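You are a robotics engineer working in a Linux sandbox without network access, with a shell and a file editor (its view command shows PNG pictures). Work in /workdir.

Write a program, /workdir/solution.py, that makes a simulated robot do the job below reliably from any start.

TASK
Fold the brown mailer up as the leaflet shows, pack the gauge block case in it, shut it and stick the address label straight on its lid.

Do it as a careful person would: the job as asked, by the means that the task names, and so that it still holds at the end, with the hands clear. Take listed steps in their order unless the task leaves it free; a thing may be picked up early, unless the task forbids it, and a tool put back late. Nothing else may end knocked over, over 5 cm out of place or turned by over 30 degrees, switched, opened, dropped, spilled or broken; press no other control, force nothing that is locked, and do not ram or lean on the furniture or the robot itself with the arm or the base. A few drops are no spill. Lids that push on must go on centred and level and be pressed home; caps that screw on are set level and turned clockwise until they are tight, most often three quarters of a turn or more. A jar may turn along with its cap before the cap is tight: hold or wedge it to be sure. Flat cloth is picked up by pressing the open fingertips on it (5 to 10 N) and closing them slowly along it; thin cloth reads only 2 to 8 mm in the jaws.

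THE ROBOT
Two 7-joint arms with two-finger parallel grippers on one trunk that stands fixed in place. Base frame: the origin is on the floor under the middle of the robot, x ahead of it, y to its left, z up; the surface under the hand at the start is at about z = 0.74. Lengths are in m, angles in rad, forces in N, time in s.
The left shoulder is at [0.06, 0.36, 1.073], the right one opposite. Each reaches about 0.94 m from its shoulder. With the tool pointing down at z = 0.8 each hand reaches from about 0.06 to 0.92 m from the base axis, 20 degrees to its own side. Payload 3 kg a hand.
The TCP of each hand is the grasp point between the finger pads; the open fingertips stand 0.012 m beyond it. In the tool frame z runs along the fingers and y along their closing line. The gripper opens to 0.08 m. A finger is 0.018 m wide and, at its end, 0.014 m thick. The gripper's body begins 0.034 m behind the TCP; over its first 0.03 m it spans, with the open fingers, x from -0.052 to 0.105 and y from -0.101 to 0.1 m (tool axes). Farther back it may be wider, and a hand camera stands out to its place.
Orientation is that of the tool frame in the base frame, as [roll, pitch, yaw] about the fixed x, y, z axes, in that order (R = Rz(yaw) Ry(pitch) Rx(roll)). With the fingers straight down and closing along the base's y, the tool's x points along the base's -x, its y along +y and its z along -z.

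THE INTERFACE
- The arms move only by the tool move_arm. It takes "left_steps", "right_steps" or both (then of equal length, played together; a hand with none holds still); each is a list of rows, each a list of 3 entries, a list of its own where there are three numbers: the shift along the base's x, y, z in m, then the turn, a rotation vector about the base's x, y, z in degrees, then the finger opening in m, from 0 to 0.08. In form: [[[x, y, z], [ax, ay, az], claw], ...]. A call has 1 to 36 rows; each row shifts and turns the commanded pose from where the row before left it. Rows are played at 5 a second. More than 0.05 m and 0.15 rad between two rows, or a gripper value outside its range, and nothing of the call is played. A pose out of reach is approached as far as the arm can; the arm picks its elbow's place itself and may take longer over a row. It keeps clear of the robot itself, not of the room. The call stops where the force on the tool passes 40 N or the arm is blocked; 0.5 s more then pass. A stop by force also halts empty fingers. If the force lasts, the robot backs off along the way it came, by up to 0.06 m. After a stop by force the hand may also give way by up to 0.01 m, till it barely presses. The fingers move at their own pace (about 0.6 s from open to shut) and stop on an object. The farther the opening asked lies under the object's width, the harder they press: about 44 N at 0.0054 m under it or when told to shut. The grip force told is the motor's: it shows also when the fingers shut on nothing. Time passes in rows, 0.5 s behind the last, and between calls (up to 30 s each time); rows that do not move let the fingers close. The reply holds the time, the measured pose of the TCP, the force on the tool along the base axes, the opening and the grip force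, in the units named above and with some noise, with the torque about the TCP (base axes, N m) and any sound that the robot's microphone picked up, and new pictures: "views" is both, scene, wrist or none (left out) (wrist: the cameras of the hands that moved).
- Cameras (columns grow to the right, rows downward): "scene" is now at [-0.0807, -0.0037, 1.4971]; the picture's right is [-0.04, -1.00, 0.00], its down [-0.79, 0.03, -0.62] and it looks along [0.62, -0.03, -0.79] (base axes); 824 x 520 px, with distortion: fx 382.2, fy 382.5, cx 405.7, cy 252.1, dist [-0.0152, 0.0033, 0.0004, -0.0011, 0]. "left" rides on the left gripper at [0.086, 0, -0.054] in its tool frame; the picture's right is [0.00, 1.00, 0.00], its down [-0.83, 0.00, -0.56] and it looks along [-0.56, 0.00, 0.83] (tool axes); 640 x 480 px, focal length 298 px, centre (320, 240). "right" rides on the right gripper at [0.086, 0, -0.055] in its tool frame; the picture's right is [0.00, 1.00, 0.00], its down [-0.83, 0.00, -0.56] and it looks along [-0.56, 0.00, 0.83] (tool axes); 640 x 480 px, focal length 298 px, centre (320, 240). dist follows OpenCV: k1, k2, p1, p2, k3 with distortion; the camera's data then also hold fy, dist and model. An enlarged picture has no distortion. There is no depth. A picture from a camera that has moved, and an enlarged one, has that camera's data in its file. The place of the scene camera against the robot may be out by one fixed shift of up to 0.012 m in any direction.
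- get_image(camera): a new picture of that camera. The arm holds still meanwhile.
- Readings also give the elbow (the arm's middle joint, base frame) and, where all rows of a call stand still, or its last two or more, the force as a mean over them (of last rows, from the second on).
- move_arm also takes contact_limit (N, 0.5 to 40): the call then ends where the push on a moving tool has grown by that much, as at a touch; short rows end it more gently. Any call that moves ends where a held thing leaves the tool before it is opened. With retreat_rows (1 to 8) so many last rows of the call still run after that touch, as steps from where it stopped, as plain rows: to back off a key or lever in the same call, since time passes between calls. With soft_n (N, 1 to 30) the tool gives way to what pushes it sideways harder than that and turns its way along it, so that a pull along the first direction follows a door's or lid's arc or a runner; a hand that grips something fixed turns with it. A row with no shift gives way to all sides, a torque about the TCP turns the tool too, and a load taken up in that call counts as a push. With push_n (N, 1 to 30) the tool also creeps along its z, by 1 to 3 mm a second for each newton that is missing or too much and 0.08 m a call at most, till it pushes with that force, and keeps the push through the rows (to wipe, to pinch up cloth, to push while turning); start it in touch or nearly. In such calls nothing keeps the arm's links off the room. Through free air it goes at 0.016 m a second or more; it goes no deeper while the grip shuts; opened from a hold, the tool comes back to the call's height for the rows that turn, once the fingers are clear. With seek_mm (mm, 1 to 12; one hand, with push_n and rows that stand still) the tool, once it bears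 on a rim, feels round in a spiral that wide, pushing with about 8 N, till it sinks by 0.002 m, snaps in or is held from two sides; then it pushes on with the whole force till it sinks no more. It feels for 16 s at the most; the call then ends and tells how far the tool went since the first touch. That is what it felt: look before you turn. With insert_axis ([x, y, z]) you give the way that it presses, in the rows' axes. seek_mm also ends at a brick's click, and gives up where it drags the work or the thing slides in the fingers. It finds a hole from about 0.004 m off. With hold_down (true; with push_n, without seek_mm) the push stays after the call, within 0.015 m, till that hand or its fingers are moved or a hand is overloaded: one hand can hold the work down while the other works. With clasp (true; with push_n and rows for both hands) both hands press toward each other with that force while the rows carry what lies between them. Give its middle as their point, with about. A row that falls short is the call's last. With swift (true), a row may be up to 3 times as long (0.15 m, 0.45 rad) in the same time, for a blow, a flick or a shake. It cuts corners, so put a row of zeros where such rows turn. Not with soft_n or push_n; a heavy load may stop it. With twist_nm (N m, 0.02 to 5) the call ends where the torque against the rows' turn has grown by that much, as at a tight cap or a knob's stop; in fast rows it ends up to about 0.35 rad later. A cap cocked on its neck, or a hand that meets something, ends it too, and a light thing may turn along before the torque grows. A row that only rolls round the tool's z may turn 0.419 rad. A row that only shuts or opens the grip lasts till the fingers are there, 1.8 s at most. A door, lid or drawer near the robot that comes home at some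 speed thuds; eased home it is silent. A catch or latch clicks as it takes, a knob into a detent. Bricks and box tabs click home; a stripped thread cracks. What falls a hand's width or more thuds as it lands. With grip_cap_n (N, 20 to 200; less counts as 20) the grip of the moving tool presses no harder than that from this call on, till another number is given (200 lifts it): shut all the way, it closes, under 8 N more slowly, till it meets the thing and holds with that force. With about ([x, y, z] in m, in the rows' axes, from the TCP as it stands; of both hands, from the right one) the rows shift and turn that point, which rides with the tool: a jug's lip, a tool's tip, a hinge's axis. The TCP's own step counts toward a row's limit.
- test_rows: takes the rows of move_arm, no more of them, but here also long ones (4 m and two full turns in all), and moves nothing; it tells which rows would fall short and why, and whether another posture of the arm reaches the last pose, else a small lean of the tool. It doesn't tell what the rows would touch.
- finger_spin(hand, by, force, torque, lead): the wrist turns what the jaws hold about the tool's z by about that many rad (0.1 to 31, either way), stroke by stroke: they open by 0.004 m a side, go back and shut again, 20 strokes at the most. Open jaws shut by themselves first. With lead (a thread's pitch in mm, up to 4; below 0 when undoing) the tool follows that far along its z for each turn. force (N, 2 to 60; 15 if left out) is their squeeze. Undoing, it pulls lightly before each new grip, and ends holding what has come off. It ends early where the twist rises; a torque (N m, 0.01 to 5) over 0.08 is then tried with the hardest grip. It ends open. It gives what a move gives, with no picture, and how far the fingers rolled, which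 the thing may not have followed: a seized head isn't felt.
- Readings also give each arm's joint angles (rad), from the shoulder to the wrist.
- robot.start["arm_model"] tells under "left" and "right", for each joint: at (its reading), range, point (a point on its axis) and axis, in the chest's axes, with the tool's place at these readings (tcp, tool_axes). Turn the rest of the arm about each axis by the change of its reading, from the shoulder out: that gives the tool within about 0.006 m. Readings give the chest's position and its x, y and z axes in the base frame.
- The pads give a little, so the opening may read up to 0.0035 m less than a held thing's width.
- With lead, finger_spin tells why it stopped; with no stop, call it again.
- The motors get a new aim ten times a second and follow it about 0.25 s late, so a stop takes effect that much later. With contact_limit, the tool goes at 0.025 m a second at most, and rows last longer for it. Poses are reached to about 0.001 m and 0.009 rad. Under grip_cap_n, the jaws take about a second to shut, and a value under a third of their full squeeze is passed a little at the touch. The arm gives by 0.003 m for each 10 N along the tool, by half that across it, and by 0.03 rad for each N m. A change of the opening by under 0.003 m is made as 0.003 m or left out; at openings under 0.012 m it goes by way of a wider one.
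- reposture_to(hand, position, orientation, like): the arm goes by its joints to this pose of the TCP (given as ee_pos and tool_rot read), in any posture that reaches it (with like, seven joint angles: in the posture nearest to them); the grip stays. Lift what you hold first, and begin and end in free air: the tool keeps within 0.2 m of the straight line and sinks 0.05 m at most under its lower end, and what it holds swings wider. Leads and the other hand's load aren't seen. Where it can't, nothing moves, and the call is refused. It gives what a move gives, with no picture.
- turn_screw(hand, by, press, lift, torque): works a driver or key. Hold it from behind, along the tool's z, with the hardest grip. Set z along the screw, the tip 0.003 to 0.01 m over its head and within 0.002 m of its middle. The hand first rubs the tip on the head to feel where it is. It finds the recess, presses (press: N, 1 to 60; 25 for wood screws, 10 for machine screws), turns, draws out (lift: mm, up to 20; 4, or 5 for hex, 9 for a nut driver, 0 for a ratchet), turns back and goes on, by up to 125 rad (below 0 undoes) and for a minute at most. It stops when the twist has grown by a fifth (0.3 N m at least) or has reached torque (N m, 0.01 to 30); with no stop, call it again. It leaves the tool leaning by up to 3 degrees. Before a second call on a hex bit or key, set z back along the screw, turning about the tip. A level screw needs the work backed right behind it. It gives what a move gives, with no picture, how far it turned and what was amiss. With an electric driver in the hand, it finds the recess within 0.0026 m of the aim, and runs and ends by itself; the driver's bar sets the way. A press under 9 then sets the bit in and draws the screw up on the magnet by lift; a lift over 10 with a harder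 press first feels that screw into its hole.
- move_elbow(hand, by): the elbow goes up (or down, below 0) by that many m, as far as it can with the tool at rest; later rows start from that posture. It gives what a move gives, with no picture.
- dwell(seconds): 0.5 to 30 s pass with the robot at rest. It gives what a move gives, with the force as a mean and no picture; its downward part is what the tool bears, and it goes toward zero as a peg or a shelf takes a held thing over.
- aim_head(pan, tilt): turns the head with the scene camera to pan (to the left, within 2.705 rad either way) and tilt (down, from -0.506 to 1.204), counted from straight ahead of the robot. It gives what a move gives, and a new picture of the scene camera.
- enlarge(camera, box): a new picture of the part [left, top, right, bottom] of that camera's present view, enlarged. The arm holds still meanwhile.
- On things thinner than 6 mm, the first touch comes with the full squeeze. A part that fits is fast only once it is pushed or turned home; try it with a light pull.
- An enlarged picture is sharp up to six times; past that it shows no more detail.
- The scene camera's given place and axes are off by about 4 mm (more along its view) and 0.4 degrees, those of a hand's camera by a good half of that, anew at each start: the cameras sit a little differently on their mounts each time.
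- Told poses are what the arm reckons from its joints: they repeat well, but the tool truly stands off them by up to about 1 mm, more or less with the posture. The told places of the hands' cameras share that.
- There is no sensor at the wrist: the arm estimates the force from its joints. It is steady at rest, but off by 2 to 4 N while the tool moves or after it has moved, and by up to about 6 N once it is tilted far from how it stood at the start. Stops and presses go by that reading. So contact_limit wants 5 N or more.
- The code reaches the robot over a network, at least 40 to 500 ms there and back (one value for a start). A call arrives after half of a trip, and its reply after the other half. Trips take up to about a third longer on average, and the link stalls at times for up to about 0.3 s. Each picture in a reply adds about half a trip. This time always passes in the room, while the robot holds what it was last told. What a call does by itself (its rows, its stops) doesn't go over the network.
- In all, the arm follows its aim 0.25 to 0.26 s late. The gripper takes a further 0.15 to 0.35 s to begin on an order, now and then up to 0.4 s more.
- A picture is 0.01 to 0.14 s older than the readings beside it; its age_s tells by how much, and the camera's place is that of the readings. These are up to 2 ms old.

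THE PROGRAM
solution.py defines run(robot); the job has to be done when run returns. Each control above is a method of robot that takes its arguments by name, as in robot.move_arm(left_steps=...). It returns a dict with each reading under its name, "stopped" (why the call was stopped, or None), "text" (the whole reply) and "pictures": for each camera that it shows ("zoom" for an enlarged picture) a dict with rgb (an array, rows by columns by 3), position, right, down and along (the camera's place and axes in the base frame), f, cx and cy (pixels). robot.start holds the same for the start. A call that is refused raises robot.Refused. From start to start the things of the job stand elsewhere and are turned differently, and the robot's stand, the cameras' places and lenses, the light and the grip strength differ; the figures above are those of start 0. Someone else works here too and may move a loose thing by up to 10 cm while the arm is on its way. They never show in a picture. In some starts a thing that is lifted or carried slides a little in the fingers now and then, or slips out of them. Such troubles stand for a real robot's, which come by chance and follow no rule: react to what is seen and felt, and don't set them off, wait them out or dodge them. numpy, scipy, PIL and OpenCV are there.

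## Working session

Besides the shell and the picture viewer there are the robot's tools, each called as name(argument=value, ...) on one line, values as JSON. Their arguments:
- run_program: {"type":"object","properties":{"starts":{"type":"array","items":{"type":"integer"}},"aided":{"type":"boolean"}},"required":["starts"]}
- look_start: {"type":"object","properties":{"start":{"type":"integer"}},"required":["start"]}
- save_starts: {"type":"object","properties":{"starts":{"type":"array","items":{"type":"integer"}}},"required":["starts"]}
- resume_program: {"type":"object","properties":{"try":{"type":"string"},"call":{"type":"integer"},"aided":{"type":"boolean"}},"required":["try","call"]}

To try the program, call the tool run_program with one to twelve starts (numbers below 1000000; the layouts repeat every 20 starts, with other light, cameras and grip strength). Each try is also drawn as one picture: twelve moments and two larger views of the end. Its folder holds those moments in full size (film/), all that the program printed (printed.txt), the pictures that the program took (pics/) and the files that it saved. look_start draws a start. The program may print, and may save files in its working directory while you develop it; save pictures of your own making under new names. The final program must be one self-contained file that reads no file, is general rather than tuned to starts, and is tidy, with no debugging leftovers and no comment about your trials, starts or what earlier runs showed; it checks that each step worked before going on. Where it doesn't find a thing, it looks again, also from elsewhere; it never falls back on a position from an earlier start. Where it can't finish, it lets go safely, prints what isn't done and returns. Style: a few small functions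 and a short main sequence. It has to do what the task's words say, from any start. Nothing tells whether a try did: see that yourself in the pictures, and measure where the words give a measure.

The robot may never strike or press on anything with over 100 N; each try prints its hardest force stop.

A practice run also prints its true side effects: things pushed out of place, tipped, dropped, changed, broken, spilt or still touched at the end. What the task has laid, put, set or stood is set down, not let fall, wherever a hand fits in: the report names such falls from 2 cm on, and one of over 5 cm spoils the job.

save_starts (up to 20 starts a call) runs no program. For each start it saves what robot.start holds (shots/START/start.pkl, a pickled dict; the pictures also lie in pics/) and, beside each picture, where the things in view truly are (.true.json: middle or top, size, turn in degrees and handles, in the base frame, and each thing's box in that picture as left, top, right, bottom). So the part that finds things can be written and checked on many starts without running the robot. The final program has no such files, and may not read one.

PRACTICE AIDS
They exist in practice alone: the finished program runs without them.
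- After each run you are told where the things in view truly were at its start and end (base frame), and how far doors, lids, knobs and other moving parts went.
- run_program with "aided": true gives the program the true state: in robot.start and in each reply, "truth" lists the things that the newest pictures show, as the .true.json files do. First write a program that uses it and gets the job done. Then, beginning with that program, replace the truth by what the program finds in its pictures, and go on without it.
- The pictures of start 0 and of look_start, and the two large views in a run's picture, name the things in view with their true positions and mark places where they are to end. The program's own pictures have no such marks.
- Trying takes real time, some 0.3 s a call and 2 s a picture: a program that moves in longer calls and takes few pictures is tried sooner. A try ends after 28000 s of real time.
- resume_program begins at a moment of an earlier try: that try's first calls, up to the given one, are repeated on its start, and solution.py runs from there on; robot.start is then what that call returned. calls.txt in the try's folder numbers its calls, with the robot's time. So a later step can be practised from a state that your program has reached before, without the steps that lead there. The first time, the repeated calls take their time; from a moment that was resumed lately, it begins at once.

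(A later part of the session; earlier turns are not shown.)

```bash
cd /workdir; cat src/60_pack.py src/70_main.py; cat dev/overlay.py dev/mk.sh dev/log.sh dev/bad.sh dev/ed.py
```

```text
# ---------------------------------------------------------------- packing and labelling

CASE_GRIP, CARRYING_HEIGHT = tip_at((35, 0, 1), tool(0, 0, 20.5)), 128
LABEL_SPOT = np.array([19, 0, 0])
SLANTED = Rotation.from_euler("xyz", (34.6, -17.1, -11.5), degrees=True)


def carrying(middle, R=Rotation.identity(), opening=0):
    """The hand with the gripped case's middle at this point."""
    return Pose(np.array(middle) + R.apply(CASE_GRIP.p), R * CASE_GRIP.R, opening)


INTO_TRAY = [carrying(spot, SLANTED) for spot in ((0, -62, 110), (0, -10, 90), (0, 3, 60), (0, 4, 45))]


def case_grip(job, case):
    """The right hand's best way from gripping the case by one end, round the lid, to the front of the tray, and its merit."""
    (x, y, _), options = job.box.local(case.origin), []
    for half_turn, front in product((0, 180), (-110, -160)):
        spots = job.box.point([(np.clip(x, -220, 220), min(y, front), 0), (0, -130, 0)])[:, :2]
        yaws = np.interp([0, 0.8, 1], [0, 1], (np.array([case.yaw + half_turn, job.box.yaw]) + 290) % 360 - 290)
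        first, corner, last = np.c_[[case.origin[:2], *spots], yaws]
        places = [*np.linspace(first, corner, 5), *np.linspace(corner, last, 4)[1:]]
        way = [Frame(*place).pose(carrying((0, 0, CARRYING_HEIGHT))) for place in places]
        options.append((job.hands[RIGHT], [Frame(*first).pose(carrying((0, 0, 12), opening=80)), *way]))
    return handiest(options, round_case(job))


def round_case(job):
    return job.room.clearance(job.loose()[1:] + list(map(job.box.point, job.mailer().slabs)))


def free_case(job):
    """Drags the case by its top to where there is room to grip it."""
    clearance, picks = round_case(job), []
    for way, swing in grid(np.arange(0, 360, 45), [-30, 0, 30]):
        places = job.case.place + np.outer(sweep(0, 1, 0.25), [*80 * heading(way)[:2], swing])
        room = min(clearance(underside([CASE]), places[2:]).min(), job.room.behind_edge(places[-1]) - 70)
        if room > 10:
            paths = [[Frame(*place).pose(tip_at((0, 0, 24), tool(camera), opening)) for place in places]
                     for camera, opening in ((90, 80), (270, 80), (0, 24), (180, 24))]
            hand, path, merit = handiest([(job.hands[RIGHT], path) for path in paths], clearance)
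            picks.append((min(merit, room / 40, 0.6) + min(case_grip(job, Frame(*places[-1]))[2], 0.8) / 2, merit, path))
    _, merit, path = max(picks, key=lambda pick: pick[0], default=(0, 0, None))
    if merit < 0.3:
        raise Trouble("there is no room to shift the case")
    hand.prepare(Frame(), path)
    hand.descend(path[0].backed(60))
    job.recognise(GAUGE_CASE, job.case, hand)
    hand.press(path[0], 11)
    hand.go(*[pose.moved(z=hand.here.p[2] - pose.p[2]) for pose in path[1:]], step=5)
    hand.rise()


def grip_slide(view, hand):
    """How far the case has slid along itself in the fingers; Trouble if it hangs too far off to be packed."""
    pose = hand.measured()

    def predict(slide):
        case = turn("y", slide[2]).apply(CASE.reshape(-1, 3) - [35, 0, 12]) + [35 + slide[0], 0, slide[1]]
        return [[view.project(pose.p + (pose.R * CASE_GRIP.R.inv()).apply(case - CASE_GRIP.p).reshape(-1, 2, 3))]]

    slide, share = match([view], predict, [0, 0, 0], [6, 3, 5], (30, 14, 6), GAUGE_CASE.contrast)
    if share < 0.35 or np.abs(slide / [14, 8, 13]).max() > 1:
        raise Trouble("the case has slid in the fingers")
    return slide[0]


def take_case(job):
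    """Gets the right hand round the case; gives the way from there to the front of the tray."""
    for _ in range(4):
        job.case = job.locate(GAUGE_CASE)
        hand, path, merit = case_grip(job, job.case)
        if merit > 0.5:
            break
        free_case(job)
    else:
        raise Trouble("there is no room to grip the case")
    hand.prepare(Frame(), path + [job.box.pose(pose) for pose in INTO_TRAY])
    hand.descend(path[0].backed(60))
    job.recognise(GAUGE_CASE, job.case, hand)
    hand.reach(path[0])
    return path


def pack_case(job):
    """Lowers the case slantwise, so that the hand fits in beside the lid, and lets go once it is on the floor."""
    right = job.hands[RIGHT]
    make_room(job, [(right, [carrying((0, -130, CARRYING_HEIGHT)), *INTO_TRAY]), *closing_paths(job)],
              [job.case.point(block(330, 220, 0, 200)), *round_feeder(job)])
    path = take_case(job)
    right.jaws(0, 3)
    if not 45 < right.measured().opening < 56:
        raise Trouble("the case is not between the fingers")
    try:
        right.go(path[1], step=15)
        grip_slide(job.view(right.name), right)
        right.go(*path[2:], job.box.pose(INTO_TRAY[0]), step=20)
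        view = job.view(right.name)
        job.confirm(view)
        along = grip_slide(view, right)
        inward = [job.box.pose(pose.moved(x=-along / 2)) for pose in INTO_TRAY]
        right.go(inward[1], step=20)
        right.go(inward[2], step=5)
        right.go(inward[3], step=2)
    except Trouble:
        put_back(job, path)
        raise
    right.jaws(58, 4)
    right.go(inward[1].opened(58), job.box.pose(carrying((0, -100, 160), SLANTED, 58)), step=10)


def put_back(job, path):
    """Sets the case down where it came from, if the right hand still has it."""
    hand = job.hands[RIGHT]
    if 45 < hand.measured().opening < 56:
        way = [*map(job.box.pose, INTO_TRAY[1::-1]), *path[:0:-1]]
        nearest = np.argmin([np.linalg.norm(pose.p - hand.aim.p) for pose in way])
        hand.go(*[pose.moved(z=25) for pose in way[nearest:]], step=20)
        hand.go(path[0].opened(0).moved(z=30), step=10)
        hand.go(path[0].opened(0).moved(z=1), step=3, contact_limit=15)


def case_packed(job):
    with suppress(Trouble):
        case = find_near(GAUGE_CASE, [job.zoom(job.box.point([0, 0, 30]), 120)], job.box.place)
        return np.all(np.abs(job.box.local(case.point(CASE))[..., :2]) < [86, 58])
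    return False


def on_label(y, z, pitch, camera_side, opening=0, edge=0):
    """The fingertips (or a spot edge mm above them) over the label's middle line, pointing along it and down by pitch."""
    return tip_at((0, y, z), tool(mirror(camera_side, 0), 270, 90 - pitch), opening, (0, -camera_side * edge))


def round_feeder(job):
    """The room that a hand needs at the label."""
    parts = hand_parts([job.label.pose(on_label(y, 75, 46, LEFT)) for y in (-60, -28)])
    return [part for part in parts if part[:, 2].min() < 65]


def taking(side, pitch):
    """From high above to the label's free end, and up again with it."""
    way = ((-58, 115, 30), (-58, 83, 30), (-28, 75, 30), (-28, 90, 0), (-34, 135, 0))
    return [on_label(20, 252, 46, side, 30), *[on_label(y, z, pitch, side, w) for y, z, w in way], on_label(20, 252, 46, side)]


def laying(side):
    """The ways to roll the label onto the lid, to bring the upper finger down on it, and to peel the lower one off."""
    lower = ((-11, 135, 48), (-11, 106, 48), (-11, 99, 48), (-18, 84, 48), (-22, 73, 48), (-23, 66, 48), (-19.5, 68, 62), (-16, 69, 75))
    return ([on_label(*spot, side) for spot in lower],
            [on_label(-16 - 0.41 * w, 69, 75 + 0.68 * w, side, w, -w / 2) for w in sweep(4, 44, 4)],
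            [on_label(22, LID_TOP - 5.5, 105, side, w, w / 2 + FINGER_THICKNESS) for w in sweep(44, 80, 4)])


def label_spot(job):
    return Frame(*job.box.point(LABEL_SPOT)[:2], job.box.yaw)


def label_grip(job):
    """The handiest hand for taking and laying the label, the side of its camera and its pitch at the feeder."""
    clearance, picks = job.room.clearance([]), []
    for hand, side, pitch in product(job.hands.values(), HANDS, (46, 54)):
        merit = min(handiness(hand, list(map(frame.pose, path)), clearance)
                    for frame, path in ((job.label, taking(side, pitch)), (label_spot(job), sum(laying(side), []))))
        picks.append((min(merit, 0.7) - pitch / 80, hand, side, pitch))
    return max(picks, key=lambda pick: pick[0])[1:]


def take_label(job, hand, take):
    """Pinches the label's free end and peels the rest off the feeder."""
    hand.prepare(job.label, take)
    hand.go(take[1])
    job.recognise(WAITING_LABEL, job.label, hand)
    hand.go(take[2], step=15)
    hand.go(take[3], step=5)
    hand.jaws(12, 3)
    hand.jaws(0, 3)
    hand.laden = True
    hand.go(*take[4:6], step=4)
    hand.go(take[6], step=20)


def lay_label(job, hand, side):
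    """Lays the label's far end on the lid and lowers the rest; one finger then holds it down while the other peels off."""
    other, (lower, spread, peel) = job.hands[-hand.side], laying(side)
    other.park()
    hand.prepare(label_spot(job), [*lower, peel[-1]])
    job.watch(other)
    hand.go(lower[0], step=15)
    job.confirm(job.view(other.name))
    hand.go(lower[1], step=15)
    hand.go(*lower[2:], step=3)
    hand.laden = False
    hand.go(*spread, spread[-1], yielding=True)
    hand.go(peel[0], step=1.5, yielding=True)
    hand.go(*peel, peel[-1], peel[-1].moved(y=-2, z=12), yielding=True)


def stick_label(job):
    if not any(hand.laden for hand in job.hands.values()):
        job.label = job.locate(WAITING_LABEL, job.label.place[:2] + grid(*[sweep(-132, 132, 12)] * 2))
        hand, side, pitch = label_grip(job)
        take_label(job, hand, taking(side, pitch))
        job.lay_label = partial(lay_label, job, hand, side)
    job.lay_label()


def label_on_lid(job):
    """Where the label lies on the lid; None if it is not there."""
    with suppress(Trouble):
        return find_near(STUCK_LABEL, [job.zoom(job.box.point([0, 0, LID_TOP]), 110)], label_spot(job).place)


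def label_straight(job):
    label = label_on_lid(job)
    return label and abs(label.yaw - job.box.yaw) < 6 and np.all(np.abs(job.box.local(label.point(LABEL))[..., :2]) < [80, 56])


def press_label(job):
    hand, middle = job.hands[RIGHT], job.box.local((label_on_lid(job) or label_spot(job)).origin)
    dabs = [tip_at((x, y, LID_TOP - 4 - 0.05 * (52.5 - y)), tool(0)) for x, y in middle[:2] + grid([-19, 0, 19], [27, 9, -9, -27])]
    job.prepare({hand: dabs})
    hand.descend(dabs[0].moved(z=16))
    hand.go(*[dab.moved(z=z) for dab in dabs for z in (15, 9, 4, 0, 0, 0, 15)], step=15)


# ---------------------------------------------------------------- the job

Step = namedtuple("Step", "words action folds slack check", defaults=({}, 0, lambda job: True))
STEPS = [
    Step("raise the front wall", raise_front, {"front": 46}, 20),
    Step("crease the front wall", crease_front, {"front": 89, "left front ear": -22, "right front ear": -22}, 12),
    Step("raise the back wall", crack_back, {"floor": 0, "back": 19}, 6),
    Step("crease the back wall", crease_back, {"floor": 0, "back": 88, "left back ear": -15, "right back ear": -15}, 12),
    *[Step(f"fold the {HANDS[side]} {name} ear", partial(fold_ear, side=side, end=end), {f"{HANDS[side]} {name} ear": 89}, 15)
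      for side in (RIGHT, LEFT) for name, end in (("back", 1), ("front", -1))],
    *[Step(f"roll the {name} wall", partial(roll_side, side=side), {f"{name} wall": 90, f"{name} rim": 85, f"{name} liner": 95}, 10)
      for side, name in HANDS.items()],
    *[Step(f"fold the {HANDS[side]} wing", partial(fold_wing, side=side), {f"{HANDS[side]} wing": 92}, 10) for side in (RIGHT, LEFT)],
    Step("pack the case", pack_case, check=case_packed),
    Step("fold the tuck flap", fold_tuck, {"lid": 0, "tuck": 63}, 12),
    Step("shut the lid", shut_lid, {"lid": 90, "tuck": 88}, 6),
    Step("stick the label on", stick_label, check=label_on_lid),
    Step("press the label down", press_label, {"lid": 90}, 6, label_straight),
]


def withdraw(job):
    """Lets go of the card and takes the hands away, the one that was at work first."""
    for hand in sorted(job.hands.values(), key=lambda hand: hand is not job.link.mover) * 2:
        with suppress(Trouble):
            if hand.aim.p[2] < HOVER - 5:
                hand.go(hand.here.moved(z=3), step=2, yielding=True)
                hand.jaws(0 if hand.laden else max(hand.aim.opening, 60), 3, yielding=True, grip_cap_n=200)
                hand.go(hand.here.backed(50), step=10, yielding=True)
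            hand.park()


def went_through(job, words, action):
    """Whether the action ran to its end; if not, the hands are taken away."""
    try:
        action(job)
        return True
    except Trouble as trouble:
        print(f"Trying to {words}: {trouble}")
        if isinstance(trouble, OutOfReach):
            job.shunned.append(job.box.place)
        withdraw(job)
        return False


def attempt(job, step):
    """Does a step and looks whether it worked; if not, does it again."""
    job.shunned.clear()
    for _ in range(5):
        went_through(job, step.words, step.action)
        if not any(went_through(job, "find the mailer", partial(Job.look, expected=step.folds)) for _ in range(2)):
            raise Trouble("the mailer is not to be seen")
        if all(job.folds[name] > angle - step.slack for name, angle in step.folds.items() if angle > 0) and step.check(job):
            return
    raise Trouble(f"every try to {step.words} failed")


def get_ready(job):
    for pan, tilt in ((0, 0.88), (0.12, 0.82), (-0.12, 0.82), (0, 0.94)):
        with suppress(Trouble):
            return job.survey(pan, tilt)
    raise Trouble("the mailer, the case and the label are not all to be seen")


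def run(robot):
    job, remaining = Job(robot), list(STEPS)
    try:
        get_ready(job)
        while remaining:
            attempt(job, remaining[0])
            remaining.pop(0)
        print("The mailer is folded, packed, shut and labelled.")
    except Trouble as trouble:
        print(f"Stopping, because {trouble}. Not done: {', '.join(step.words for step in remaining)}.")
    withdraw(job)

# ======== development overlay
import builtins, pickle, base64, traceback
np.set_printoptions(precision=1,suppress=True,linewidth=220)
_LOG=open('log.txt','w')
def log(*a):
    _LOG.write(' '.join(f'{x:.2f}' if isinstance(x,float) else str(x) for x in a)+'\n'); _LOG.flush()
def print(*a): log("PRINT",*[str(x)[:110] for x in a])
NAMES={'front':'front wall','back':'back wall','lid':'lid','tuck':'tuck flap'}
for _n in('left','right'):
    NAMES.update({f'{_n} back ear':f'{_n} back ear',f'{_n} front ear':f'{_n} front ear',f'{_n} wall':f'{_n} outer wall',f'{_n} rim':f'{_n} wall top',f'{_n} liner':f'{_n} inner wall',f'{_n} wing':f'{_n} lid wing'})
def short(n): return ''.join(w[0] for w in NAMES[n].split()).upper()
TRUTH={}; DEV=dict(use_truth=False,n=0,verbose=False,save=True,fresh=set())
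def tframe(name):
    t=TRUTH[name]; return np.array([t['centre'][0]*1e3,t['centre'][1]*1e3,t['yaw']])
def tfolds(): return {k:TRUTH['brown mailer '+v]['now'] for k,v in NAMES.items() if 'brown mailer '+v in TRUTH}
def fstr(f,keys=None): return ' '.join(f'{short(k)}={f[k]:.0f}' for k in (keys or NAMES) if k in f and (keys or abs(f[k])>1.5))
def place(F): return np.r_[F.origin[:2],F.yaw]
def dpl(a,b,m=360): d=a-b; d[2]=(d[2]+m/2)%m-m/2; return d
def note(st):
    DEV['fresh']={t['name'] for t in st.get('truth') or []}
    for t in st.get('truth') or []:
        if sum(u['name']==t['name'] for u in st['truth'])>1 or t['name']=='setting ring': continue
        o=TRUTH.get(t['name'])
        if o and 'centre' in t and not t['name'].startswith('brown mailer') and np.linalg.norm(np.subtract(o['centre'],t['centre']))>.004 and t['name'] not in DEV.get('held',()):
            log(f"@{st['clock']} MOVED",t['name'],o['centre'],o.get('yaw'),'->',t['centre'],t.get('yaw'),t.get('tilt'),st['left_ee_pos'],st['right_ee_pos'])
        if o and t['name']=='brown mailer' and np.linalg.norm(np.subtract(o['centre'],t['centre']))>.008 and min(st[h+'_ee_pos'][2] for h in('left','right'))>.81:
            log(f"@{st['clock']} BOX JUMP",o['centre'],o['yaw'],'->',t['centre'],t['yaw'],st['left_ee_pos'],st['right_ee_pos'])
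        TRUTH[t['name']]=t
_call=Link.call
def call(self,control,**a):
    st=_call(self,control,**a); note(st)
    for l in st.get('text','').split('\n'):
        if l and not l.startswith(('clock','left_','right_','chest','head','left joints','right joints','stopped: None','taken','stops so far','truth')) and 'times; it has' not in l: log(f"@{st['clock']} >>",l.replace('approached as far as the arm can','').replace('; the commanded pose is now the measured one','').replace('the force on the tool passed its limit','force').split('(the readings')[0][:130])
    if control=='move_arm':
        for h in self.hands.values():
            f=np.linalg.norm(h.reading('contact_force'))
            if f>DEV.get('fmax',(0,))[0]: DEV['fmax']=(round(float(f)),h.name,f"@{st['clock']}")
        if DEV['verbose']: log(f"  @{st['clock']}",*[x for h in self.hands.values() if h.name+'_steps' in a for x in(h.name[0],h.frame.local(h.measured().p),'f',h.force(),'w',round(h.measured().opening,1))],fstr(tfolds(),DEV.get('show')),tframe('brown mailer') if TRUTH else '')
    return st
Link.call=call
_postures=Hand.postures
def postures(self,*a):
    q,e=_postures(self,*a); DEV['ease']=e[0]; return q,e
Hand.postures=postures
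_site=better_site
def better_site(job,*a):
    r=_site(job,*a)
    if r is not None and DEV.get('sites'): log('   site',DEV.get('step'),job.box.place,'->',r,*DEV.pop('merits',()))
    return r
_prepare=Hand.prepare
def prepare(self,frame,path,out=0):
    try: _prepare(self,frame,path,out)
    finally:
        if DEV.get('ease',1)<0.3: log('   ease',DEV.get('step'),self.name,float(DEV['ease']),len(path))
Hand.prepare=prepare
_feel=Hand.feel_table
def feel(self,pose):
    r=_feel(self,pose)
    if abs(r-0.3)>0.8: log('   table',self.name,float(r),self.force())
    return r
Hand.feel_table=feel
def save_views(job,views,tag,**more):
    if not DEV['save']: return
    DEV['n']+=1
    pickle.dump(dict(tag=tag,views=[(v.camera,{**v.picture,'rgb':cv2.imencode('.png',v.picture['rgb'])[1]},cv2.imencode('.png',np.uint8(v.hidden))[1]) for v in views],errors=job.errors,box=place(job.box),folds=dict(job.folds),truth=dict(TRUTH),tfolds=tfolds(),fresh=DEV['fresh'],clock=job.link.state['clock'],**more),open(f"look{DEV['n']:02d}.pkl",'wb'))
def save_state(job):
    pickle.dump(dict(errors=job.errors,folds=job.folds,frames={k:place(getattr(job,k)) for k in('box','case','label')},room=(job.room.edge,job.room.slant,cv2.imencode('.png',np.uint8(job.room.heights/10))[1].tobytes()),openings={s:h.aim.opening for s,h in job.hands.items()}),open(f"state_{job.link.state['clock']}.pkl",'wb'))
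def resume(robot):
    DEV['which'],blob=STATES[min(STATES,key=lambda t:abs(t-robot.start['clock']))]
    d=pickle.loads(base64.b64decode(blob)); robot.start.setdefault('arm_model',d['arm_model']); job=Job(robot); note(robot.start)
    job.errors.update(d['errors']); job.folds=d['folds']
    for k,v in d['frames'].items(): setattr(job,k,Frame(*v))
    job.room=Room.__new__(Room); job.room.edge,job.room.slant=d['room'][:2]; job.room.heights=10.*cv2.imdecode(np.frombuffer(d['room'][2],np.uint8),0)
    for h in job.hands.values():
        h.frame=job.box
        if h.aim.opening<6: h.aim=h.aim.opened(0)
    job.scene=job.view('scene'); return job
def snap(job,tag,centre=(0,0,40),r=130,hands=()):
    save_views(job,[job.zoom(job.box.point(centre),r),*[job.view(h) for h in hands]],tag,hands=hands_of(job))
def step(words): return next(s for s in STEPS if words in s.words)
_cal=Job.calibrate
def calibrate(self,views):
    save_views(self,[self.scene,*views],'calibrate'); _cal(self,views)
    log('calibrated',*[np.round(e,2).tolist() for e in self.errors.values()],'box err',dpl(place(self.box),tframe('brown mailer')) if TRUTH else '')
Job.calibrate=calibrate
_views=Job.views
def views(self):
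    v=_views(self); DEV['views']=v; return v
Job.views=views
_look=Job.look
_fit=fit_mailer
def fit_mailer(views,place,folds,expected):
    r=_fit(views,place,folds,expected); DEV['share']=float(r[2])
    if r[2]<.55:
        log('   low share',*r[::2],fstr(r[1]))
        if TRUTH and DEV['use_truth'] and TRUTH['brown mailer']['centre'][2]<.76: return tframe('brown mailer'),{**r[1],**tfolds()},1
    return r
def look(self,expected={}):
    changed=expected
    before=dict(self.folds); b0=place(self.box); DEV['views']=None
    try: r=_look(self,changed)
    finally:
        if DEV['views']: save_views(self,DEV['views'],DEV.get('step',''),changed=dict(changed),before=before,box0=b0)
    keys=[k for k in changed if k in NAMES]
    if TRUTH:
        tf=tfolds(); e=dpl(place(self.box),tframe('brown mailer')); bad=[k for k in tf if abs(self.folds[k]-tf[k])>7 and 'rim' not in k and 'liner' not in k]
        msg=f"@{self.link.state['clock']} {DEV.get('step','')}: {fstr(tf,keys) if keys else 'moved'}",'err',e,*[f'{short(k)}{tf[k]:.0f}{self.folds[k]-tf[k]:+.0f}' for k in bad],*([DEV['share']] if DEV['share']<.7 else []),'F',DEV.pop('fmax',(0,))[0]
        if keys or bad or np.abs(e).max()>2.5 or 'label' in msg[0] or 'case' in msg[0]: log(*msg)
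        if DEV['use_truth'] and (bad or np.abs(e).max()>4): log('   OVERRIDE'); self.box=Frame(*tframe('brown mailer')); self.folds.update(tf)
    else: log(f"@{self.link.state['clock']} {DEV.get('step','')}:",place(self.box),fstr(self.folds,keys) if keys else 'moved',DEV['share'],'F',DEV.pop('fmax',(0,))[0])
    save_state(self); return r
Job.look=look
_locate=Job.locate
def locate(self,thing,*a):
    F=_locate(self,thing,*a); log('located',thing.name,place(F),'err',dpl(place(F),tframe(thing.name),180) if thing.name in TRUTH else ''); return F
Job.locate=locate
_handiest=handiest
def handiest(options,clearance):
    r=_handiest(options,clearance)
    if DEV.get('step','')[:4] in('stic',) and r[2]<.4: log('   handiest',r[0].name,[i for i,o in enumerate(options) if o[1] is r[1]],float(r[2]))
    return r
_cage=cage
def cage(job,frames):
    r=_cage(job,frames); return r
def steps(job,todo):
    for s in todo:
        DEV['step']=s.words.replace('the ',''); DEV['held']={'pack':['gauge block case'],'stic':['address label']}.get(s.words[:4],[])
        try:
            attempt(job,s)
        except Trouble as e: log('GAVE UP',s.words,e); return 1
        except Exception: log(f"@{job.link.state['clock']} FAILED",DEV['step'],fstr(tfolds()),traceback.format_exc(-3)); return 1
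_withdraw=withdraw
def withdraw(job):
    log('   at',*[f'{f.name}:{f.lineno}' for f in traceback.extract_tb(__import__('sys').exc_info()[2])[1:-2]],fstr(tfolds()),tframe('brown mailer') if TRUTH else '',*[x for h in job.hands.values() for x in (job.box.local(h.measured().p),h.force())]); _withdraw(job)
def hands_of(job): return {h.name:(h.measured().p,h.measured().R.as_rotvec(),h.measured().opening) for h in job.hands.values()}
def inhand(job,tag,hand):
    t=TRUTH.get('address label'); m=hand.measured()
    if t: log('   ',tag,hand.name,m.R.inv().apply(to_mm(t['centre'])-m.p),t.get('yaw'),round(hand.frame.yaw),t.get('tilt'),'w',m.opening)
_recognise=Job.recognise
def recognise(self,thing,frame,hand):
    _view=Job.view; V=[]; Job.view=lambda s,c:(V.append(_view(s,c)),V[-1])[1]
    try: _recognise(self,thing,frame,hand)
    finally: Job.view=_view; save_views(self,V,'recognise '+thing.name,frame=frame.place)
Job.recognise=recognise
_lol=label_on_lid
def label_on_lid(job):
    _zoom=Job.zoom; V=[]; Job.zoom=lambda s,*a:(V.append(_zoom(s,*a)),V[-1])[1]
    try: F=_lol(job)
    finally: Job.zoom=_zoom
    save_views(job,V,'label on lid')
    log('   label on lid',F and (job.box.local(F.origin)[:2],round(F.yaw-job.box.yaw,1))); END(job); return F
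_free=free_case
def free_case(job):
    _free(job); log('   dragged')
_confirm=Job.confirm
def confirm(self,view):
    save_views(self,[view],'confirm '+DEV.get('step',''),hands=hands_of(self))
    for h in self.hands.values():
        if h.laden: inhand(self,'label',h)
    m=outline_match(view,map(self.box.point,self.shape().values()))
    if m<.7: log('   confirm',DEV.get('step'),float(m))
    _confirm(self,view)
Job.confirm=confirm
_slide=grip_slide
def grip_slide(view,hand):
    job=DEV['job']; save_views(job,[view],'slide',hands=hands_of(job)); t=TRUTH.get('gauge block case'); m=hand.measured()
    try: r=_slide(view,hand)
    except Trouble: r=None; raise
    finally: log('   slide',r,'true',t and (m.R*CASE_GRIP.R.inv()).inv().apply(to_mm(t['centre'])-m.p)+CASE_GRIP.p,t and t['tilt'])
    return r
_init=Job.__init__
def init(self,robot): _init(self,robot); DEV['job']=self; note(robot.start)
Job.__init__=init
def END(job):
    if not TRUTH: return
    B=Frame(*tframe('brown mailer'))
    log('END',*[x for n in('address label','gauge block case') for x in (n[:5],B.local(to_mm(TRUTH[n]['centre'])),dpl(tframe(n),B.place,180)[2],TRUTH[n].get('tilt'))],fstr(tfolds(),['lid','tuck','front','back']))
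#!/bin/bash
# mk.sh [run:start call]...: solution.py = sources + overlay + stdin; embeds the states saved at or before those calls (picked by clock in resume)
cd /workdir; { cat src/*.py dev/overlay.py; echo "STATES={}"; while [ -n "$1" ]; do python3 dev/state.py $1 $2; shift; shift; done; cat -; } > solution.py; python3 -m py_compile solution.py
#!/bin/bash
cd /workdir; d=${2:-$(ls -dt runs/* | head -1)}; date +%T; python3 - $d ${1:-220} <<'P'
import sys,re,glob
d=sys.argv[1]; C=[(int(l.split()[0]),float(l.split()[1])) for l in open(d+'/calls.txt') if l[0].isdigit()]
for l in open(glob.glob(d+'/**/log.txt',recursive=True)[0]):
    l=re.sub(r'@([\d.]+)',lambda m:'#%d'%min(C,key=lambda c:abs(c[1]-float(m[1])))[0],l.rstrip())
    print(re.sub(r' +',' ',l)[:int(sys.argv[2])])
P
#!/bin/bash
# bad.sh run width starts...: only the unusual lines
r=$1; w=$2; shift; shift; for s in "$@"; do echo == $s; dev/log.sh 400 runs/${r}_start$s | tail -n +2 | grep -v "^calib\|^located\|^ *\^\|^ *~\|^ File\|^$" | grep -v -E "^#[0-9]+ (raise|crease|fold (right|left) (back|front)).*err \[[^]]*\] F [0-9]+$" | sed 's/Trying to //; s/\.\([] ]\)/\1/g' | cut -c1-$w; done
def sub(f,a,b,n=1):
    f='/workdir/'+f; s=open(f).read(); assert a in s,(f,a); open(f,'w').write(s.replace(a,b) if n==0 else s.replace(a,b,n))
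def cut(f,a,b,new):
    f='/workdir/'+f; s=open(f).read(); i=s.index(a); j=s.index(b,i) if b else len(s); open(f,'w').write(s[:i]+new+s[j:])
```

```bash
cd /workdir; cat dev/fake.py dev/f5.py dev/f3.py; ls runs | tail -20; nproc; free -g | head -2
```

```text
"""Kinematic stand-in for the robot, to catch programming errors and check sites offline."""
import sys,os,pickle,time; sys.path.insert(0,'/workdir/dev'); os.chdir('/tmp')
from layouts import truth
import glob
for f in sorted(glob.glob('/workdir/src/*.py')): exec(open(f).read().replace('    return places[best] if','    DEV["merits"]=np.round([now,merits[best]],2).tolist()\n    if merits[best]<.5: log("   tight",DEV["step"],*DEV["merits"])\n    return places[best] if'))
exec(open('/workdir/dev/overlay.py').read()); log=builtins.print; DEV['save']=False; DEV['sites']=1
class Fake:
    class Refused(Exception): pass
    def __init__(s,n): s.start=pickle.load(open(f'/workdir/shots/{n}/start.pkl','rb')); s.st=dict(s.start,text='',clock=0); s.rows=0
    def move_arm(s,**a):
        for h in('left','right'):
            for d,r,w in a.get(h+'_steps',[]):
                assert np.linalg.norm(d)<.05 and np.linalg.norm(np.radians(r))<.15 and 0<=w<=.08,(d,r,w)
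                s.st[h+'_ee_pos']=np.add(s.st[h+'_ee_pos'],d); s.st[h+'_tool_rot']=(Rotation.from_rotvec(r,degrees=True)*Rotation.from_euler('xyz',s.st[h+'_tool_rot'])).as_euler('xyz')
                s.st[h+'_gripper_width']=max(w,.05 if DEV.get('step')=='pack case' and h=='right' else .002); s.rows+=1
        return s.st
    def reposture_to(s,hand,position,orientation,like): s.st.update({hand+'_ee_pos':position,hand+'_tool_rot':orientation,hand+'_joint angles':like}); return s.st
    def dwell(s,seconds): return s.st
Hand.press=lambda self,pose,*a:self.descend(pose)
Job.look=lambda self,expected={}:(self.folds.update(expected),self.stand_back())
Job.follow=lambda *a:0; label_on_lid=lambda j:None; grip_slide=lambda *a:0; Job.recognise=lambda *a:0; find_near=lambda t,v,p,r=0:Frame(*p); STEPS[:]=[s._replace(check=lambda j:True) for s in STEPS]; Job.extra=lambda *a:0; Job.view=lambda *a:0; Job.confirm=lambda *a:0
Hand.feel_table=lambda s,p:(s.descend(p),0)[1]
Job.locate=lambda self,thing,*a:self.case if thing is GAUGE_CASE else self.label
_fc=free_case
def free_case(job):
    P=[]; _p=Hand.prepare; Hand.prepare=lambda s,f,path,out=0:(P.extend(path),_p(s,f,path)); t=time.time(); _fc(job); Hand.prepare=_p
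    d=P[-1].p-P[0].p; a=(P[-1].R*P[0].R.inv()).as_rotvec(degrees=True)[2]; log('   drag',d,round(a),'w',P[0].opening,'ease %.2f'%DEV['ease'],'cpu %.0f'%(time.time()-t)); job.case=Frame(*job.case.origin[:2]+d[:2],job.case.yaw+a)
def setup(n):
    T=truth(n); job=Job(Fake(n)); fr=lambda k:np.array([T[k]['centre'][0]*1e3,T[k]['centre'][1]*1e3,T[k]['yaw']])
    job.box,job.case,job.label=[Frame(*fr(k)) for k in('brown mailer','gauge block case','address label')]
    V=[View(c,job.link.state['pictures'][c],job.errors) for c in job.errors]; _cal(job,V)
    job.room=Room(V[0],[*map(job.box.point,job.mailer().slabs),*job.loose()]); return job
if __name__=='__main__':
    for n in map(int,sys.argv[1:]):
        t0=time.time(); job=setup(n); print('=====',n,'edge',job.room.edge,place(job.box))
        steps(job,STEPS)
        log('rows',job.link.robot.rows,'cpu',time.time()-t0)
exec(open('/workdir/dev/fake.py').read().split("if __name__")[0])
def load_state(run,k,n):
    job=Job(Fake(n)); f=sorted(glob.glob(f'/workdir/runs/{run}/**/state_*.pkl',recursive=True),key=lambda x:float(x.split('state_')[1][:-4]))[k]
    d=pickle.load(open(f,'rb')); job.folds=d['folds']
    for k,v in d['frames'].items(): setattr(job,k,Frame(*v))
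    job.room=Room.__new__(Room); job.room.edge,job.room.slant=d['room'][:2]; job.room.heights=10.*cv2.imdecode(np.frombuffer(d['room'][2],np.uint8),0); return job
_h=handiest
def handiest(options,clearance):
    r=_h(options,clearance)
    builtins.print('     ',options[0][0].name,options[0][1][0].p[:2].round(),[(round(float(h.postures([Frame().place],[thinned(p)[0].raised(HOVER),*thinned(p)],1)[1][0]),1),int(clearance(underside(hand_parts(thinned(p))),[0,0,0]))) for h,p in options]); return r
_c=cage
def cage(job,frames):
    builtins.print('  cage',frames[0].place.round(),frames[-1].place.round()); r=_c(job,frames); builtins.print('  ->',round(r[1],2)); return r
if __name__=='__main__':
    job=load_state('088_start78',2,18); DEV['step']='raise'
    Job.look=lambda *a,**k:1/0
    try: raise_front(job)
    except ZeroDivisionError: pass
exec(open('/workdir/dev/fake.py').read().split("if __name__")[0]); DEV['sites']=0
Job.recognise=lambda *a:0
_cg=case_grip; depth=[0]
def case_grip(job,case):
    r=_cg(job,case)
    if case is job.case:
        cl=round_case(job)
        builtins.print('   grip',case.place.round(),'cam',round(np.degrees(np.arctan2(*r[1][0].R.apply([1,0,0])[1::-1]))),'merit %.2f ease %.2f'%(r[2],DEV['ease']),'gaps',[int(cl(underside(hand_parts([p])),[0,0,0])) for p in r[1]])
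    return r
for n in map(int,sys.argv[1:]):
    job=setup(n)
    for s in STEPS[:12]: job.folds.update(s.folds)
    job.box=Frame(job.room.edge+170,-20,-90); DEV['step']='pack case'; builtins.print('==',n,job.room.edge)
    try: pack_case(job)
    except Trouble as e: builtins.print(e)
    builtins.print('   box',job.box.place); fold_tuck(job)
    cl=job.room.clearance([])
    h,s,p=label_grip(job); builtins.print('   box',job.box.place,'label',h.name,s,p,[round(handiness(h,list(map(f.pose,path)),cl),2) for f,path in ((job.label, taking(s, p)), (label_spot(job), sum(laying(s), [])))])
085_start42
085_start43
085_start51
085_start53
085_start59
086_start43
087_start43
088_start61
088_start62
088_start67
088_start69
088_start71
088_start72
088_start73
088_start74
088_start75
088_start76
088_start78
088_start79
089_start61
2
               total        used        free      shared  buff/cache   available
Mem:               3           0           3           0           0           3
```

```bash
cd /workdir; dev/log.sh 200 runs/088_start78 | head -30; timeout 500 python3 dev/f5.py
```

```text
00:22:54
calibrated [5.8, -2.22, 7.76, 0.04, -0.01, -0.02] [0.82, -0.63, -2.86, -0.14, -0.16, 0.07] [-0.23, -0.6, -0.07, 0.07, 0.11, -0.11] box err [-0.2 -0.2 -0.2]
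located gauge block case [ 592.2 -267.8 -172.7] err [ 2.2 -1.8 -0.7]
located address label [541.3 258. -79.1] err [ 0.3 1. -0.1]
 table right -2.00 [ 0.2 -0.9 2.4]
#123 >> stopped in row 8 (left hand): force at 42 N
PRINT Trying to raise the front wall: stopped in row 8 (left hand): the force on the tool passed its limit at 42 N (
 at raise_front:1039 prepare:888 make_room:1368 slide_blank:1302 feel:1732 feel_table:412 descend:389 [ 477. 10. -160.] [-152. -76.2 40.4] [ 0.8 1.7 -1.5] [151.6 76.1 51.8] [-0.3 0.8 1.1]
#144 raise front wall: FW=0 err [0.3 0.4 0.4] F 4
#154 >> stopped in row 8 (left hand): force at 41 N
PRINT Trying to raise the front wall: stopped in row 8 (left hand): the force on the tool passed its limit at 41 N (
 at raise_front:1039 prepare:888 make_room:1368 slide_blank:1302 feel:1732 feel_table:412 descend:389 [ 477. 10. -160.] [-152.3 -76.2 40.2] [-0.3 1.4 -2.1] [152.1 76. 52.1] [-0.9 -0.9 1.5]
#175 raise front wall: FW=0 err [0.3 0.5 0.4] F 3
#185 >> stopped in row 8 (left hand): force at 40 N
PRINT Trying to raise the front wall: stopped in row 8 (left hand): the force on the tool passed its limit at 40 N (
 at raise_front:1039 prepare:888 make_room:1368 slide_blank:1302 feel:1732 feel_table:412 descend:389 [ 477. 10. -160.] [-151.4 -76.3 40.8] [-1. 2.7 -1.1] [152.1 76.7 51.4] [ 0.8 -1.2 2. ]
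#206 raise front wall: FW=0 err [0.3 0.6 0.4] F 3
#216 >> stopped in row 8 (left hand): force at 48 N
PRINT Trying to raise the front wall: stopped in row 8 (left hand): the force on the tool passed its limit at 48 N (
 at raise_front:1039 prepare:888 make_room:1368 slide_blank:1302 feel:1732 feel_table:412 descend:389 [ 477. 10. -160.] [-152. -76.9 40.5] [ 0.4 0.9 -2.4] [151.1 76.3 51.5] [-0.1 -1.2 1.1]
#237 raise front wall: FW=0 err [0.3 0.6 0.5] F 4
#247 >> stopped in row 8 (left hand): force at 40 N
PRINT Trying to raise the front wall: stopped in row 8 (left hand): the force on the tool passed its limit at 40 N (
 at raise_front:1039 prepare:888 make_room:1368 slide_blank:1302 feel:1732 feel_table:412 descend:389 [ 477. 10. -160.] [-151.5 -76.6 40.6] [ 1.2 0. -0.5] [151.4 76.4 51.9] [ 1. -0.9 2.2]
#268 raise front wall: FW=0 err [0.3 0.6 0.5] F 3
GAVE UP raise the front wall every try to raise the front wall failed
 at [ 477. 10. -160.] [ -70.3 -157.8 299.5] [ 0.2 1.8 -1. ] [ 69.4 217.1 299.5] [-1.3 -1.6 1.3]
END addre [-144.6 -210.2 75. ] 81.00 0 gauge [-11.8 298. 12. ] -12.00 0 L=-0 TF=0 FW=0 BW=-0
   site raise [477.2  10.5 200.5] -> [481.  -23.3 -90. ] -1.58 1.0
  cage [477.  11. 200.] [481. -23. 270.]
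      left [592. 135.] [(0.1, -32), (1.2, -35), (1.2, -37), (1.3, -38)]
      right [ 362. -114.] [(0.9, 52), (0.9, 47), (0.5, 62), (-0.5, 47)]
      left [592. 135.] [(0.1, -32), (1.2, -35), (1.2, -37), (1.3, -38)]
      right [ 470. -227.] [(1.1, 9), (1.1, 9), (-0.3, 9), (0.3, 28)]
  -> -0.62
  cage [477.  11. 200.] [475. -21. 265.]
      left [592. 135.] [(0.3, -30), (1.2, -37), (1.3, -37), (1.2, -38)]
      right [ 362. -114.] [(1.0, 52), (0.9, 49), (0.9, 57), (-0.5, 49)]
      left [592. 135.] [(0.3, -30), (1.2, -37), (1.3, -37), (1.2, -38)]
      right [ 470. -227.] [(1.1, 9), (1.1, 9), (0.1, 9), (0.4, 19)]
  -> -0.58
  cage [477.  11. 200.] [446.  -8. 240.]
      left [592. 135.] [(0.7, -30), (1.2, -33), (1.3, -42), (1.2, -38)]
      right [ 362. -114.] [(0.9, 82), (0.9, 90), (1.0, 93), (-0.5, 94)]
      left [592. 135.] [(0.7, -30), (1.2, -33), (1.3, -42), (1.2, -38)]
      right [ 470. -227.] [(1.2, 9), (1.1, 9), (1.2, 9), (0.4, 25)]
  -> -0.58
  cage [477.  11. 200.] [423.   3. 220.]
      left [592. 135.] [(1.1, -32), (1.2, -33), (1.2, -42), (1.2, -38)]
      right [ 362. -114.] [(0.9, 100), (0.9, 100), (0.9, 100), (-0.3, 100)]
      left [592. 135.] [(1.1, -32), (1.2, -33), (1.2, -42), (1.2, -38)]
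      right [ 470. -227.] [(1.1, 9), (1.1, 9), (1.1, 9), (0.3, 36)]
  -> -0.62
```

```bash
cd /workdir; ls runs/088_start78 runs/088_start78/film | head -40
```

```text
runs/088_start78:
calls.txt
film
film.png
log.txt
look01.pkl
look02.pkl
look03.pkl
look04.pkl
look05.pkl
look06.pkl
look07.pkl
look08.pkl
look09.pkl
look10.pkl
look11.pkl
look12.pkl
look13.pkl
look14.pkl
look15.pkl
look16.pkl
look17.pkl
pics
printed.txt
solution.py
state_113.2.pkl
state_167.2.pkl
state_216.8.pkl
state_272.9.pkl
state_330.9.pkl
state_388.4.pkl
state_445.6.pkl
state_501.8.pkl

runs/088_start78/film:
00_0s.png
01_13s.png
02_43s.png
03_61s.png
04_89s.png
```

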